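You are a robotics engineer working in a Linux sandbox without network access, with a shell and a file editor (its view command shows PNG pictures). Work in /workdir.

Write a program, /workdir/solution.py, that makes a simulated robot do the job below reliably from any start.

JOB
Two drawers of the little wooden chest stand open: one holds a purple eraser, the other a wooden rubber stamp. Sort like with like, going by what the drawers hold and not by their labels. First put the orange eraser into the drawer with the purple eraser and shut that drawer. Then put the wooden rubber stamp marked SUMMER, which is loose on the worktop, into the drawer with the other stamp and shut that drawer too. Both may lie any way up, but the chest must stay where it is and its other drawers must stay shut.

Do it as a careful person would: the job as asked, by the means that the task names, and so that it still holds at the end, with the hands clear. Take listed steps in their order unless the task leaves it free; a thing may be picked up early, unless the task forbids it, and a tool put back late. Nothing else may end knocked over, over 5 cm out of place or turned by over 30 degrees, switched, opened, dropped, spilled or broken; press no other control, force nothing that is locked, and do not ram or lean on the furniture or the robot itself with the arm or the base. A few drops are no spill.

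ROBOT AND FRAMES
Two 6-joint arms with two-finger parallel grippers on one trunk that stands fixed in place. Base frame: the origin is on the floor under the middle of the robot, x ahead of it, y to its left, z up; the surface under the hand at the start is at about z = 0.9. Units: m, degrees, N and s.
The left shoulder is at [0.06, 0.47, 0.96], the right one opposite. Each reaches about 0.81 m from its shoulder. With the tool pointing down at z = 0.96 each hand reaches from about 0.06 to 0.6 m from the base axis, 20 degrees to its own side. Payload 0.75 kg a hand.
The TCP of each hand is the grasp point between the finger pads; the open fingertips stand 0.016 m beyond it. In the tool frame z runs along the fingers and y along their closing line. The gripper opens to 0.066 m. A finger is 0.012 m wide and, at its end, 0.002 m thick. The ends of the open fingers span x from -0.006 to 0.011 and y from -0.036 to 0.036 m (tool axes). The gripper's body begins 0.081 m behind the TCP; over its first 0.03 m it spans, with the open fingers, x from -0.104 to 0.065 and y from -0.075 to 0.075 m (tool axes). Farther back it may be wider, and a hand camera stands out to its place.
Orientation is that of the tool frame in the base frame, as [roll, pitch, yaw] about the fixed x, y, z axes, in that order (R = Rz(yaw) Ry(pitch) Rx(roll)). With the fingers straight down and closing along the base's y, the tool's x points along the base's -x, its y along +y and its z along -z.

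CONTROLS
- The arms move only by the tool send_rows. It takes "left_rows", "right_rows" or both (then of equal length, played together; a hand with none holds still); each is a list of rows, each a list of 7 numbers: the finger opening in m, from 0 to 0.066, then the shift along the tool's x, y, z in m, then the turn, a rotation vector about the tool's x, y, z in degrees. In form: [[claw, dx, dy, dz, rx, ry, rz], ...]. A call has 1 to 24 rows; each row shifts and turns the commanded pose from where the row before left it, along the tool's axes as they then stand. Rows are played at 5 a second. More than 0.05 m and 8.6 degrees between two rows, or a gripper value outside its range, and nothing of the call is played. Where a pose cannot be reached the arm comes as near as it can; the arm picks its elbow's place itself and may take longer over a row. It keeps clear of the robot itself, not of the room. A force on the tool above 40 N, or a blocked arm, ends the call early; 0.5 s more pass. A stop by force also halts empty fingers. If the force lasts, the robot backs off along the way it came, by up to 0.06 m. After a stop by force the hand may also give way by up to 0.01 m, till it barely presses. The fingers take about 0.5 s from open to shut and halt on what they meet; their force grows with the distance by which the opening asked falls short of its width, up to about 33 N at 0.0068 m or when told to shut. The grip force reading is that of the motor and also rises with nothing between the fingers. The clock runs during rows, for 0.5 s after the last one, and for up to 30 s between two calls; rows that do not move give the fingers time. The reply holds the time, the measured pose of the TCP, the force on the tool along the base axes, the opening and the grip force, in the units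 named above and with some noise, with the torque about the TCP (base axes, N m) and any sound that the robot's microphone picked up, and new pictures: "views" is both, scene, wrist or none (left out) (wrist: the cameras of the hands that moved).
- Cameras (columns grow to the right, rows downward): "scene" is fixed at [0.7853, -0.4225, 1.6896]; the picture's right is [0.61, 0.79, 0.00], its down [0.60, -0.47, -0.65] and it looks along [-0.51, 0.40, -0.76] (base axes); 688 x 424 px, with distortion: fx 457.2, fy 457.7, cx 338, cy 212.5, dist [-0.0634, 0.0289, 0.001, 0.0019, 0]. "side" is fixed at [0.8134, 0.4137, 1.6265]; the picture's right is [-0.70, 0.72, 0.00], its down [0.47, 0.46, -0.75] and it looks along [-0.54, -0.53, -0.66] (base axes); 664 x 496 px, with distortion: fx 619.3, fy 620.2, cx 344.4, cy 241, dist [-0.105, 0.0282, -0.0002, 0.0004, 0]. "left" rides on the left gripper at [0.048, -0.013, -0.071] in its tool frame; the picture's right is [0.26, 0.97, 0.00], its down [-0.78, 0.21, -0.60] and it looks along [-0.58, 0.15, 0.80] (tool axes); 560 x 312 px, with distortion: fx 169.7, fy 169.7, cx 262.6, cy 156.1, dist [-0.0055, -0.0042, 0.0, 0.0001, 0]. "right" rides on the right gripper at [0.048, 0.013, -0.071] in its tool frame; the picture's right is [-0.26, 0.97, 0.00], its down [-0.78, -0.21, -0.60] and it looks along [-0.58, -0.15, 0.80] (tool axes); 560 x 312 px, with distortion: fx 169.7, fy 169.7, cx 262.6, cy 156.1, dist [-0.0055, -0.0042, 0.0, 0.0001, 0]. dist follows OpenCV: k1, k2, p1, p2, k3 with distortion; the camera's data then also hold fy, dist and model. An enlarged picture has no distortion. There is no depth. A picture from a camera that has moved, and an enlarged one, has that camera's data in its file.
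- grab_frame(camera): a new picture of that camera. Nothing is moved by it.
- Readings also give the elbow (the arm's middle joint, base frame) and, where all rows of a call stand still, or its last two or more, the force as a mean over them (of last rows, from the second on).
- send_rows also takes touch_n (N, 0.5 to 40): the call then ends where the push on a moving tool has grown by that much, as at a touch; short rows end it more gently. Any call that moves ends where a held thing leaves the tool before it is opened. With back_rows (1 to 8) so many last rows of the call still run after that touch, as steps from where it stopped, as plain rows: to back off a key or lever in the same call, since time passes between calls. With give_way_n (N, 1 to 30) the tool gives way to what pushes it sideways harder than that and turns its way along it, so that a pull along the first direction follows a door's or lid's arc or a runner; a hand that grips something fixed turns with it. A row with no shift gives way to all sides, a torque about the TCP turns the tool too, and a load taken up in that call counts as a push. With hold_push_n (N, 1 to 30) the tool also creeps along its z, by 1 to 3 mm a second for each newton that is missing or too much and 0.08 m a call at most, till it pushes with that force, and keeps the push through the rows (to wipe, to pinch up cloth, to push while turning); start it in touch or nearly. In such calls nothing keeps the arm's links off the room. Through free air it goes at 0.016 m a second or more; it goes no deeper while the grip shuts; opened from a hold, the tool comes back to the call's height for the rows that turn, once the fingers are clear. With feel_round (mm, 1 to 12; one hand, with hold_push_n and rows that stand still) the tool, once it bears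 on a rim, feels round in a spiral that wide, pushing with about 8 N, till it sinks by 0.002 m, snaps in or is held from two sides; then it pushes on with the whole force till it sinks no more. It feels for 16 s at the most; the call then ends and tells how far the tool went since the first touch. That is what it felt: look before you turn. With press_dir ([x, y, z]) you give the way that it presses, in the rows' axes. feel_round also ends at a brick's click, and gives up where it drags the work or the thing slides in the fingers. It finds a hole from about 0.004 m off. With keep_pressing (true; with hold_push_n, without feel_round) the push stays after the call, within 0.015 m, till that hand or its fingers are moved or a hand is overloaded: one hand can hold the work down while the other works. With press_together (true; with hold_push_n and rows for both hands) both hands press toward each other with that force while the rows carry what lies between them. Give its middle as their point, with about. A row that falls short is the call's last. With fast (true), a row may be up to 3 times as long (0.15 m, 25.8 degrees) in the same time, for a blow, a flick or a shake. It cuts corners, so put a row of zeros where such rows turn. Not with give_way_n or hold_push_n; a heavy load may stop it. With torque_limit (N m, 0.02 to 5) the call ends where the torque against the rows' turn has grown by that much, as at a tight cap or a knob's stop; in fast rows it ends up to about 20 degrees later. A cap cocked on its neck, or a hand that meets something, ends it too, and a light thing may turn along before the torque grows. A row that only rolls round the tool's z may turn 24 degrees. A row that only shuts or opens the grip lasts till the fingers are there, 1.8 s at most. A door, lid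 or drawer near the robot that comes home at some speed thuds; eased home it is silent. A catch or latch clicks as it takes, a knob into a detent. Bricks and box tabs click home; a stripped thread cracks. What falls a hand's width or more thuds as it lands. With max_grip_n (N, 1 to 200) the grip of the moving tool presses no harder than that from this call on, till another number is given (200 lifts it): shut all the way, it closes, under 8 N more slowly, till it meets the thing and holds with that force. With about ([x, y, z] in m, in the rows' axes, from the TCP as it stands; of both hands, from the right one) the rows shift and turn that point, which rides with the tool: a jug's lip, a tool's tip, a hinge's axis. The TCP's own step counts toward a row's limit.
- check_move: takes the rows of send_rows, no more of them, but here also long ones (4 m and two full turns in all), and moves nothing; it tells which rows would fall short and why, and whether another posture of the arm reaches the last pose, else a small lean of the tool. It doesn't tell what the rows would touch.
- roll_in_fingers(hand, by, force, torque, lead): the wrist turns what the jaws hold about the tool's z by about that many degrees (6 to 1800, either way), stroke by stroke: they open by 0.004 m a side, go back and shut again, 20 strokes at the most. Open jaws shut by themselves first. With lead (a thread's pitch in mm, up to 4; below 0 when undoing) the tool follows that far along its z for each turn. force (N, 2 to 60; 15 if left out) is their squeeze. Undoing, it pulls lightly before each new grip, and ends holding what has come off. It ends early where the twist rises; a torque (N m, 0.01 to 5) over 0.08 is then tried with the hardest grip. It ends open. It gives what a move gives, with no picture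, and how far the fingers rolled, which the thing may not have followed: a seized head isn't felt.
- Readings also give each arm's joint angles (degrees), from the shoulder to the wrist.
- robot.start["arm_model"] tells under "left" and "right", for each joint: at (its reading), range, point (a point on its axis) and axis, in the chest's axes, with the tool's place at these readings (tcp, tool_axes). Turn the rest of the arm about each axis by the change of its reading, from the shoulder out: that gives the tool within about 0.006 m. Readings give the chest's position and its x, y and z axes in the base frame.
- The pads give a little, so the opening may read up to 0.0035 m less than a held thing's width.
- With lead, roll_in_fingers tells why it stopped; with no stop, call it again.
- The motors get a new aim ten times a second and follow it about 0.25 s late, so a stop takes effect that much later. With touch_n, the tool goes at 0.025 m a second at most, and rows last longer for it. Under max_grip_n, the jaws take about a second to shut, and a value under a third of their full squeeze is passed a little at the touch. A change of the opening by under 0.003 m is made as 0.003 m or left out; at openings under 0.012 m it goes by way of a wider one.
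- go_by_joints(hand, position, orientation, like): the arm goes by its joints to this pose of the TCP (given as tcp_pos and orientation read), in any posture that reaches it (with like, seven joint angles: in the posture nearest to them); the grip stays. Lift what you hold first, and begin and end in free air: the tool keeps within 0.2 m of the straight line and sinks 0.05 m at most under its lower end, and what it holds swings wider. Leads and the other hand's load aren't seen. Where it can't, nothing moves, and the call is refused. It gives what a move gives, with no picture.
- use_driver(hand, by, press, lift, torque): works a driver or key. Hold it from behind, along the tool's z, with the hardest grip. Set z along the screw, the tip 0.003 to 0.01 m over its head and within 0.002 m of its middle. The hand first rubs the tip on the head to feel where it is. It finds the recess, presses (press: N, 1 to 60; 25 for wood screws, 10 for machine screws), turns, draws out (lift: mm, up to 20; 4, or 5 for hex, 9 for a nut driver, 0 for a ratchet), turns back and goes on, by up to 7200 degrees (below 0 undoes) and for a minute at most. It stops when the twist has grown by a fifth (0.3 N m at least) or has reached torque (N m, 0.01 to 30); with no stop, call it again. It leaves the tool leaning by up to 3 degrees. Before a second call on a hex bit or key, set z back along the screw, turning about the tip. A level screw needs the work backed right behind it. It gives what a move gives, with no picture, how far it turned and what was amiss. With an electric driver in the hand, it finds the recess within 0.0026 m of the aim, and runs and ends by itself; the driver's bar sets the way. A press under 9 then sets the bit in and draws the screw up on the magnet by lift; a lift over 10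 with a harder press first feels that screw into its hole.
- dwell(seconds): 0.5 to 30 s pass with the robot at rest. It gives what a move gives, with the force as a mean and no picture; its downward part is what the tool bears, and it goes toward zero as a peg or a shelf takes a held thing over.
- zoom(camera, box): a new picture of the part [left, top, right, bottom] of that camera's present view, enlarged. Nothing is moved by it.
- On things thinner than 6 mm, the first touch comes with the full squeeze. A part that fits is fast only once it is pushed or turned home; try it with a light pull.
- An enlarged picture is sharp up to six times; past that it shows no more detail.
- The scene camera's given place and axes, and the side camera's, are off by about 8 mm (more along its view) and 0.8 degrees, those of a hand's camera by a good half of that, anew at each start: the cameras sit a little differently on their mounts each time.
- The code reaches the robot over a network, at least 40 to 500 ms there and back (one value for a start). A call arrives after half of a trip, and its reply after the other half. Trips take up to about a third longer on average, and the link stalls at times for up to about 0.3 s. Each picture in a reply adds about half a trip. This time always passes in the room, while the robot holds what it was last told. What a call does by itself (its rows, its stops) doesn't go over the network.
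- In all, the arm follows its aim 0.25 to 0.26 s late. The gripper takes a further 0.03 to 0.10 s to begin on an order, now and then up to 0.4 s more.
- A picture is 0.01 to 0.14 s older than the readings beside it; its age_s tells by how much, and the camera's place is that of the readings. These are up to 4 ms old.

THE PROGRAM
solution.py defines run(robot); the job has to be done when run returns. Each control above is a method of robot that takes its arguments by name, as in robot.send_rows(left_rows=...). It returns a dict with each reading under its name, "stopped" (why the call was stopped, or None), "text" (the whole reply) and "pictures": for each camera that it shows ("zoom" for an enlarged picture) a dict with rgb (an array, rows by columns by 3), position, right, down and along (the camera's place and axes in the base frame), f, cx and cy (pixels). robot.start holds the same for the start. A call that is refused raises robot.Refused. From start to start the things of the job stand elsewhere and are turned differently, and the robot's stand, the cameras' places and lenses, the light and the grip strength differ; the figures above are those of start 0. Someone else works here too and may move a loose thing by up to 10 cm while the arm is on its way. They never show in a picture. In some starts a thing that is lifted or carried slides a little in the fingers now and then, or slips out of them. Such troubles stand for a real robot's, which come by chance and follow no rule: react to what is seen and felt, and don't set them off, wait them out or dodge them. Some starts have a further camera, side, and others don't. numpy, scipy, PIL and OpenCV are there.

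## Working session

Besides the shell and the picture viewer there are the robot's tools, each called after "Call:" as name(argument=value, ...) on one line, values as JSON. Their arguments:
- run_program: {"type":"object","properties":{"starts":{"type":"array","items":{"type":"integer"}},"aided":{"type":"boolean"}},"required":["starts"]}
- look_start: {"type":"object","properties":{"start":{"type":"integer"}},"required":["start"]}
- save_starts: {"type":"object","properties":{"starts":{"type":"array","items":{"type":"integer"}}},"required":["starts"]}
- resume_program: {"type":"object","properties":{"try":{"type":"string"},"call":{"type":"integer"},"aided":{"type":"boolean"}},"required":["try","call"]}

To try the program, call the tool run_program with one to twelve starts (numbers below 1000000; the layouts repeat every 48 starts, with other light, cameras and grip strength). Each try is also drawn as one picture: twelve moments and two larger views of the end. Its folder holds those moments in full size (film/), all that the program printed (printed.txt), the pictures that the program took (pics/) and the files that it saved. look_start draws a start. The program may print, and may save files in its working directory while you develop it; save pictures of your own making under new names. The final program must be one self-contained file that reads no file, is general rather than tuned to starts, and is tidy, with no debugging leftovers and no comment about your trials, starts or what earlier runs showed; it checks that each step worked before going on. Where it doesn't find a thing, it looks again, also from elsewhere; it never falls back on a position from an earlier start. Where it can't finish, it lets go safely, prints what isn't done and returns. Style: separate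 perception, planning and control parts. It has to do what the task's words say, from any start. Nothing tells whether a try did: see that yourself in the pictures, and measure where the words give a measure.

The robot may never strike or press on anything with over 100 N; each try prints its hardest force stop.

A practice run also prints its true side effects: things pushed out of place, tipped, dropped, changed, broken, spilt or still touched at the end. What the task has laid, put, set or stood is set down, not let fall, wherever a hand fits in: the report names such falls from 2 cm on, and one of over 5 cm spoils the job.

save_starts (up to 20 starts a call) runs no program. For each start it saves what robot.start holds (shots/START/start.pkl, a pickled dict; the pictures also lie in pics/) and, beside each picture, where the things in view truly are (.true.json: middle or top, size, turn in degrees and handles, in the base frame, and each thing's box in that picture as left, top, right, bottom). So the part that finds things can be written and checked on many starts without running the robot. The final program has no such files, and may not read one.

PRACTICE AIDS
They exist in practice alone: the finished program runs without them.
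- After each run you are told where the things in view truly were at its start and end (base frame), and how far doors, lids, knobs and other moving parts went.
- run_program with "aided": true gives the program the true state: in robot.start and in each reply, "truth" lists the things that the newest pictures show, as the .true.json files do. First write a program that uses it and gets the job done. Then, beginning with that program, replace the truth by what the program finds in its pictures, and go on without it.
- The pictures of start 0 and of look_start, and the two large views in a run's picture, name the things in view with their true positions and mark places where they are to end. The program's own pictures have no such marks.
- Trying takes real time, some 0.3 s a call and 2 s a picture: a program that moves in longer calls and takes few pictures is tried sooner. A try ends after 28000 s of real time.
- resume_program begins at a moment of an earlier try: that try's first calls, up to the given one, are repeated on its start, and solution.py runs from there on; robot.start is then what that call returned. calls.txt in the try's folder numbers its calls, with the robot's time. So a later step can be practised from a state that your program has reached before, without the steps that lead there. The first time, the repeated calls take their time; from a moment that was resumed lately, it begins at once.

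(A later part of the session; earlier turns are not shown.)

```bash
cd /workdir && ls runs/037_start619/ runs/037_start619/pics | head -150; cat dev/wrap.py
```

```text
runs/037_start619/:
calls.txt
film
film.png
pics
printed.txt
solution.py

runs/037_start619/pics:
000_left.json
000_left.png
000_right.json
000_right.png
000_scene.json
000_scene.png
000_side.json
000_side.png
003_zoom.json
003_zoom.png
008_zoom.json
008_zoom.png
011_zoom.json
011_zoom.png
012_zoom.json
012_zoom.png
015_zoom.json
015_zoom.png
016_zoom.json
016_zoom.png
019_zoom.json
019_zoom.png
020_zoom.json
020_zoom.png
021_zoom.json
021_zoom.png
022_zoom.json
022_zoom.png
023_zoom.json
023_zoom.png
024_zoom.json
024_zoom.png
026_zoom.json
026_zoom.png
027_zoom.json
027_zoom.png
028_zoom.json
028_zoom.png
029_zoom.json
029_zoom.png
031_zoom.json
031_zoom.png
034_zoom.json
034_zoom.png
036_zoom.json
036_zoom.png
037_zoom.json
037_zoom.png
044_zoom.json
044_zoom.png
046_zoom.json
046_zoom.png
048_zoom.json
048_zoom.png
051_zoom.json
051_zoom.png
052_zoom.json
052_zoom.png
056_zoom.json
056_zoom.png
057_zoom.json
057_zoom.png
059_zoom.json
059_zoom.png
061_zoom.json
061_zoom.png
063_zoom.json
063_zoom.png
073_zoom.json
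073_zoom.png
075_zoom.json
075_zoom.png
077_zoom.json
077_zoom.png
079_zoom.json
079_zoom.png
083_zoom.json
083_zoom.png
085_zoom.json
085_zoom.png
088_zoom.json
088_zoom.png
090_zoom.json
090_zoom.png
092_zoom.json
092_zoom.png
095_zoom.json
095_zoom.png
097_zoom.json
097_zoom.png
099_zoom.json
099_zoom.png
104_zoom.json
104_zoom.png
105_zoom.json
105_zoom.png
108_zoom.json
108_zoom.png
109_zoom.json
109_zoom.png
110_zoom.json
110_zoom.png
111_zoom.json
111_zoom.png
112_zoom.json
112_zoom.png
113_zoom.json
113_zoom.png
116_zoom.json
116_zoom.png
117_zoom.json
117_zoom.png
119_zoom.json
119_zoom.png
120_zoom.json
120_zoom.png
123_zoom.json
123_zoom.png
124_zoom.json
124_zoom.png
126_zoom.json
126_zoom.png
127_zoom.json
127_zoom.png
130_zoom.json
130_zoom.png
131_zoom.json
131_zoom.png
133_zoom.json
133_zoom.png
134_zoom.json
134_zoom.png
141_zoom.json
141_zoom.png
142_zoom.json
142_zoom.png
143_zoom.json
143_zoom.png
144_zoom.json
144_zoom.png
145_zoom.json


# ---- dev wrapper ----
import pickle, time, sys, traceback, builtins
np.set_printoptions(suppress=True,linewidth=200,precision=1)
_LOG=open('log.txt','w')
def _p(*a):builtins.print(*a,file=_LOG,flush=True)
def print(*a):
    _p('>>',*a);builtins.print(*a)
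class _Rec:
    def __init__(s,r):s.r=r;s.start=r.start;s.Refused=r.Refused;s.log=[];s.truth={};s.note(r.start)
    def note(s,x):
        for t in x.get('truth') or []:
            n=t['name']
            if n=='eraser':
                if 'purple' not in s.truth and t['centre'][2]>.95 and len(s.log)<25:s.truth['purple']=t
                p=s.truth.get('purple')
                if p and abs(t['centre'][1]-p['centre'][1])<.004 and abs(t['centre'][2]-.964)<.002 and abs(abs(t['yaw'])-90)<8 and t['centre'][0]>p['centre'][0]-.006:n='purple'
            s.truth[n]=t
    def __getattr__(s,n):
        def f(**k):
            try:x=getattr(s.r,n)(**k)
            except s.Refused as e:
                s.log.append((n,k,str(e)));_p('   REFUSED',n,e);raise
            s.log.append((n,k,x));s.note(x)
            if n=='send_rows':
                if x['stopped']:_p('   STOP call',len(s.log),x['stopped'],x['left_force'],x['right_force'])
                snd=[l for l in x['text'].split('\n') if any(w in l for w in('sound','heard','reach','short','thud','click'))]
                if snd:_p('   TEXT',len(s.log),snd)
            return x
        return f
_N=[0];_TN={'orange eraser':'eraser','purple eraser':'purple','SUMMER stamp':'summer stamp','other stamp':'school stamp'}
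def _terr(thing,frame):
    t=_R.truth.get(_TN[thing.name]);c=_R.truth.get('trim chest')
    if t is None or c is None or frame is None or _J[0].chest is None:return ''
    C=pose(c['centre'])@turn('z',c['yaw']+90)@shift(-.055,0,-.052);f=C@inverse(_J[0].chest.frame)@frame
    return f" ERR {(f[:3,3]-t['centre'])*1000} yaw{(heading(f)-t['yaw']+90)%180-90:.0f} T({t['tilt']})"
def _draw(ft,fit,name):
    v=ft.view;im=v.rgb[...,::-1].astype(np.uint8).copy();im[v.blocked>0]=im[v.blocked>0]//2+np.array([40,0,0],np.uint8)
    P,N,K=ft.samples(fit.frame)
    if len(P):
        U=v.pixels(carry(fit.frame,P));o,s=ft.edges_near(U,N,K,2)
        for u,a,b in zip(U,o,s):cv2.circle(im,tuple(int(x) for x in np.rint(u)),1,(0,200,0) if b and abs(a)<1 else (0,0,255),-1)
    cv2.imwrite(f'{name}.jpg',im)
_fits=[]
_ob=Fitter.best
def _best(self,*a):
    f=_ob(self,*a);_fits.append((self,f));return f
Fitter.best=_best
def _fmt(x):
    if isinstance(x,Chest):return f'chest {_fmt(x.frame)} out {np.array(x.out)*1000}'
    if isinstance(x,Fit):return f'fit {x.share:.2f}/{x.count:.0f}'
    if isinstance(x,np.ndarray) and x.shape==(4,4):return f'{x[:3,3]*1000} rpy{Rotation.from_matrix(x[:3,:3]).as_euler("xyz",degrees=True).round()}'
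    if isinstance(x,dict):return str({getattr(k,"name",k):_fmt(v) for k,v in x.items()})
    if isinstance(x,tuple):return ' '.join(_fmt(v) for v in x)
    if isinstance(x,(Arm,Camera,Thing)):return getattr(x,'hand',None) or x.name
    if isinstance(x,np.ndarray):return str(np.where(np.abs(x)<.1,x*1000,x))
    if isinstance(x,float):return f'{x:.4f}'
    return str(x) if isinstance(x,(int,bool,np.bool_,np.integer,str,type(None))) else ''
def _perc(name):
    g=globals()[name]
    def f(*a,**k):
        n=len(_fits);cam=a[0] if isinstance(a[0],Camera) else None;tip=lambda:cam.frame@(inverse(cam.mount)@pose(Gripper.TIP) if hasattr(cam,'mount') else np.eye(4));b=tip() if cam else None
        r=g(*a,**k);s='';e=''
        if len(_fits)>n:
            ft,fit=max(_fits[n:],key=lambda p:p[1].merit);_N[0]+=1;tag=f'f{_N[0]:03d}_{name}';_draw(ft,fit,tag)
            s=f'f{_N[0]} mk {fit.marks:.2f} sh {fit.share:.2f} n {fit.count:.0f} su {fit.surprise:.1f}';del _fits[n:];c=tip() if cam else None
            if cam and name!='find_held':s+=f' corr {(c-b)[:3,3]*1000} {gap(b,c)[1]/DEG:.1f}'
        if name=='follow_chest':e=' '+_fmt(a[2].frame)
        if name=='find_thing':e=_terr(a[2],r)
        if name in('find_in_drawer','find_tumbled'):e=_terr(a[1],r)
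        if name=='find_tumbled':pickle.dump(dict(views=[(dict(rgb=v.rgb.astype(np.uint8),f=v.f,cx=v.centre[0]+.5,cy=v.centre[1]+.5),v.frame,v.blocked) for v in a[0]],thing=a[1].name,chest=(a[2].frame,a[2].out),column=a[3],others=[(t.name,F) for t,F in a[4]],truth=dict(_R.truth)),open(f'tumbled_{len(_R.log)}.pkl','wb'))
        if name=='find_again':e=_terr(a[1],r)
        if name=='find_held' and r is not None:e=_terr(a[2],cam.arm.tool@r)
        if name=='drawer_out':e=' T'+str([round(t['now']*1000) for n,t in sorted(((n,t) for n,t in _R.truth.items() if 'now' in t and t['centre'][2]>.95),key=lambda p:p[1]['centre'][1])])+' chest'+str(_R.truth.get('trim chest',{}).get('centre'))
        _p(f'  [{len(_R.log)}] {name} {cam.name if cam else ""} {s} ->',_fmt(r)+e);return r
    globals()[name]=f
for _n in('find_chest','register','find_thing','find_again','find_in_drawer','find_tumbled','find_held','drawer_out','follow_chest'):_perc(_n)
def _step(cls,name,show=False):
    if not hasattr(cls,name):return
    g=getattr(cls,name)
    def f(self,*a,**k):
        if not show:_p(f'[{len(_R.log)}] {name}',' '.join(_fmt(x) for x in a))
        r=g(self,*a,**k)
        if show:_p(f'[{len(_R.log)}] {name} ->',_fmt(r))
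        return r
    setattr(cls,name,f)
for _n in('inspect','glance','locate','lower','pick','set_down','put_in','let_go','look_after_release','drag','search_drawer','shut'):_step(Job,_n)
_step(Job,'plan_pick',True);_step(HandCamera,'find_mount',True)
def _plan(name):
    g=globals()[name]
    def f(*a,**k):
        r=g(*a,**k);_p(f'  {name} {r[0]:.1f}',_fmt(r[1]));return r
    globals()[name]=f
for _n in('plan_stowing','plan_release','plan_staging','plan_push','plan_drag'):_plan(_n)
_ol=Arm.line
def _line(self,tool,*a,**k):
    _ol(self,tool,*a,**k);_p(f'    [{len(_R.log)}] line e{(carry(self.tool,Gripper.TIP[None])-carry(tool,Gripper.TIP[None]))[0]*1000} F{np.round(self.reply[self.hand+"_force"])} w{self.width*1000:.1f} b{self.joints[2]/DEG:.0f}')
Arm.line=_line
def _tr():
    c=_R.truth.get('trim chest')
    if c is None:return ''
    d=[round(t['now']*1000,1) for n,t in sorted(((n,t) for n,t in _R.truth.items() if 'now' in t and t['centre'][2]>.94),key=lambda p:p[1]['centre'][1])]
    return f"T{d[:2]} ch{np.array(c['centre'])*1000} y{c['yaw']:.0f} t{c['tilt']}"
_op=Arm.push
def _push(self,a,b,F,st):
    _op(self,a,b,F,st);_p(f'    [{len(_R.log)}] push',_tr(),'ff',F,'e',(self.tool-b)[:3,3]*1000,'F',np.array(self.reply[self.hand+'_force']),f'w{self.width*1000:.1f}')
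Arm.push=_push
_opers=Job.persist
def _pers(self,*a):
    try:return _opers(self,*a)
    except Exception:_p(traceback.format_exc());raise
Job.persist=_pers
_J=[None];_oi=Job.__init__
def _init(self,r):_J[0]=self;_oi(self,r)
Job.__init__=_init
_run=run
_COV=set();_M=sys.monitoring;_M.use_tool_id(1,'c')
def _ln(code,n):
    if code.co_filename.endswith('solution.py'):_COV.add(n)
    return _M.DISABLE
_M.register_callback(1,_M.events.LINE,_ln);_M.set_events(1,_M.events.LINE)
def run(robot):
    global _R
    _R=_Rec(robot);t=time.process_time()
    try:_run(_R)
    except Exception:_p(traceback.format_exc());raise
    finally:
        pickle.dump(_COV,open('cov.pkl','wb'));pickle.dump((robot.start,_R.log),open('rec.pkl','wb'));print('cpu',round(time.process_time()-t),'calls',len(_R.log))
```

```bash
cd /workdir; cp solution.py dev/final_v4.py; cp -r parts dev/parts_v4; ls runs/037_start619/pics/*.png | sed 's/.*\///' | tr '\n' ' '; cat dev/mont.py
```

```text
000_left.png 000_right.png 000_scene.png 000_side.png 003_zoom.png 008_zoom.png 011_zoom.png 012_zoom.png 015_zoom.png 016_zoom.png 019_zoom.png 020_zoom.png 021_zoom.png 022_zoom.png 023_zoom.png 024_zoom.png 026_zoom.png 027_zoom.png 028_zoom.png 029_zoom.png 031_zoom.png 034_zoom.png 036_zoom.png 037_zoom.png 044_zoom.png 046_zoom.png 048_zoom.png 051_zoom.png 052_zoom.png 056_zoom.png 057_zoom.png 059_zoom.png 061_zoom.png 063_zoom.png 073_zoom.png 075_zoom.png 077_zoom.png 079_zoom.png 083_zoom.png 085_zoom.png 088_zoom.png 090_zoom.png 092_zoom.png 095_zoom.png 097_zoom.png 099_zoom.png 104_zoom.png 105_zoom.png 108_zoom.png 109_zoom.png 110_zoom.png 111_zoom.png 112_zoom.png 113_zoom.png 116_zoom.png 117_zoom.png 119_zoom.png 120_zoom.png 123_zoom.png 124_zoom.png 126_zoom.png 127_zoom.png 130_zoom.png 131_zoom.png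 133_zoom.png 134_zoom.png 141_zoom.png 142_zoom.png 143_zoom.png 144_zoom.png 145_zoom.png 146_zoom.png 150_zoom.png 151_zoom.png 152_zoom.png 153_zoom.png 154_zoom.png 155_zoom.png 156_zoom.png 158_zoom.png 159_zoom.png 160_zoom.png 161_zoom.png 162_zoom.png 165_zoom.png 169_zoom.png 173_zoom.png 176_zoom.png 177_zoom.png 178_zoom.png 179_zoom.png 180_zoom.png 181_zoom.png 183_zoom.png 184_zoom.png 186_zoom.png 187_zoom.png 188_zoom.png 189_zoom.png 192_zoom.png 193_zoom.png 194_zoom.png 196_zoom.png 197_zoom.png 198_zoom.png 200_zoom.png 201_zoom.png 202_zoom.png 203_zoom.png 204_zoom.png 205_zoom.png 208_zoom.png 210_zoom.png 218_zoom.png 219_zoom.png 227_zoom.png 228_zoom.png 231_zoom.png 232_zoom.png 237_zoom.png 239_zoom.png 240_zoom.png 242_zoom.png 243_zoom.png 245_zoom.png 247_zoom.png 249_zoom.png 250_zoom.png 252_zoom.png 257_zoom.png 261_zoom.png 262_zoom.png 264_zoom.png 268_zoom.png 270_zoom.png 272_zoom.png 274_zoom.png 276_zoom.png 279_zoom.png 281_zoom.png 283_zoom.png 285_zoom.png 289_zoom.png 290_zoom.png import sys,cv2,numpy as np
def mont(ims,cols,scale=1.0,labels=None):
    ims=[cv2.resize(i,None,fx=scale,fy=scale,interpolation=cv2.INTER_AREA if scale<1 else cv2.INTER_CUBIC) for i in ims]
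    h=max(i.shape[0] for i in ims);w=max(i.shape[1] for i in ims)
    rows=-(-len(ims)//cols)
    M=np.zeros((rows*h,cols*w,3),np.uint8)
    for k,i in enumerate(ims):
        r,c=divmod(k,cols);M[r*h:r*h+i.shape[0],c*w:c*w+i.shape[1]]=i
        if labels: cv2.putText(M,str(labels[k]),(c*w+3,r*h+14),0,0.5,(0,255,0),1)
    return M
if __name__=='__main__':
    out,cols,scale=sys.argv[1],int(sys.argv[2]),float(sys.argv[3]);fs=sys.argv[4:]
    cv2.imwrite(out,mont([cv2.imread(f) for f in fs],cols,scale,[f.replace('shots/','').replace('/pics/',' ').replace('.png','')[-24:] for f in fs]))
```

```bash
cd /workdir && P=runs/037_start619/pics; python dev/mont.py /tmp/m.png 5 0.5 $(for n in 130 131 133 134 141 142 143 144 145 146 150 151 152 153 154 155 156 158 159 160 161 162 165 169 173; do echo $P/${n}_zoom.png; done); python dev/mont.py /tmp/m2.png 5 0.5 $(for n in 176 177 178 179 180 181 183 184 186 187 188 189 192 193 194 196 197 198 200 201 202 203 204 205 208 210; do echo $P/${n}_zoom.png; done)
```

```text
(no output)
```

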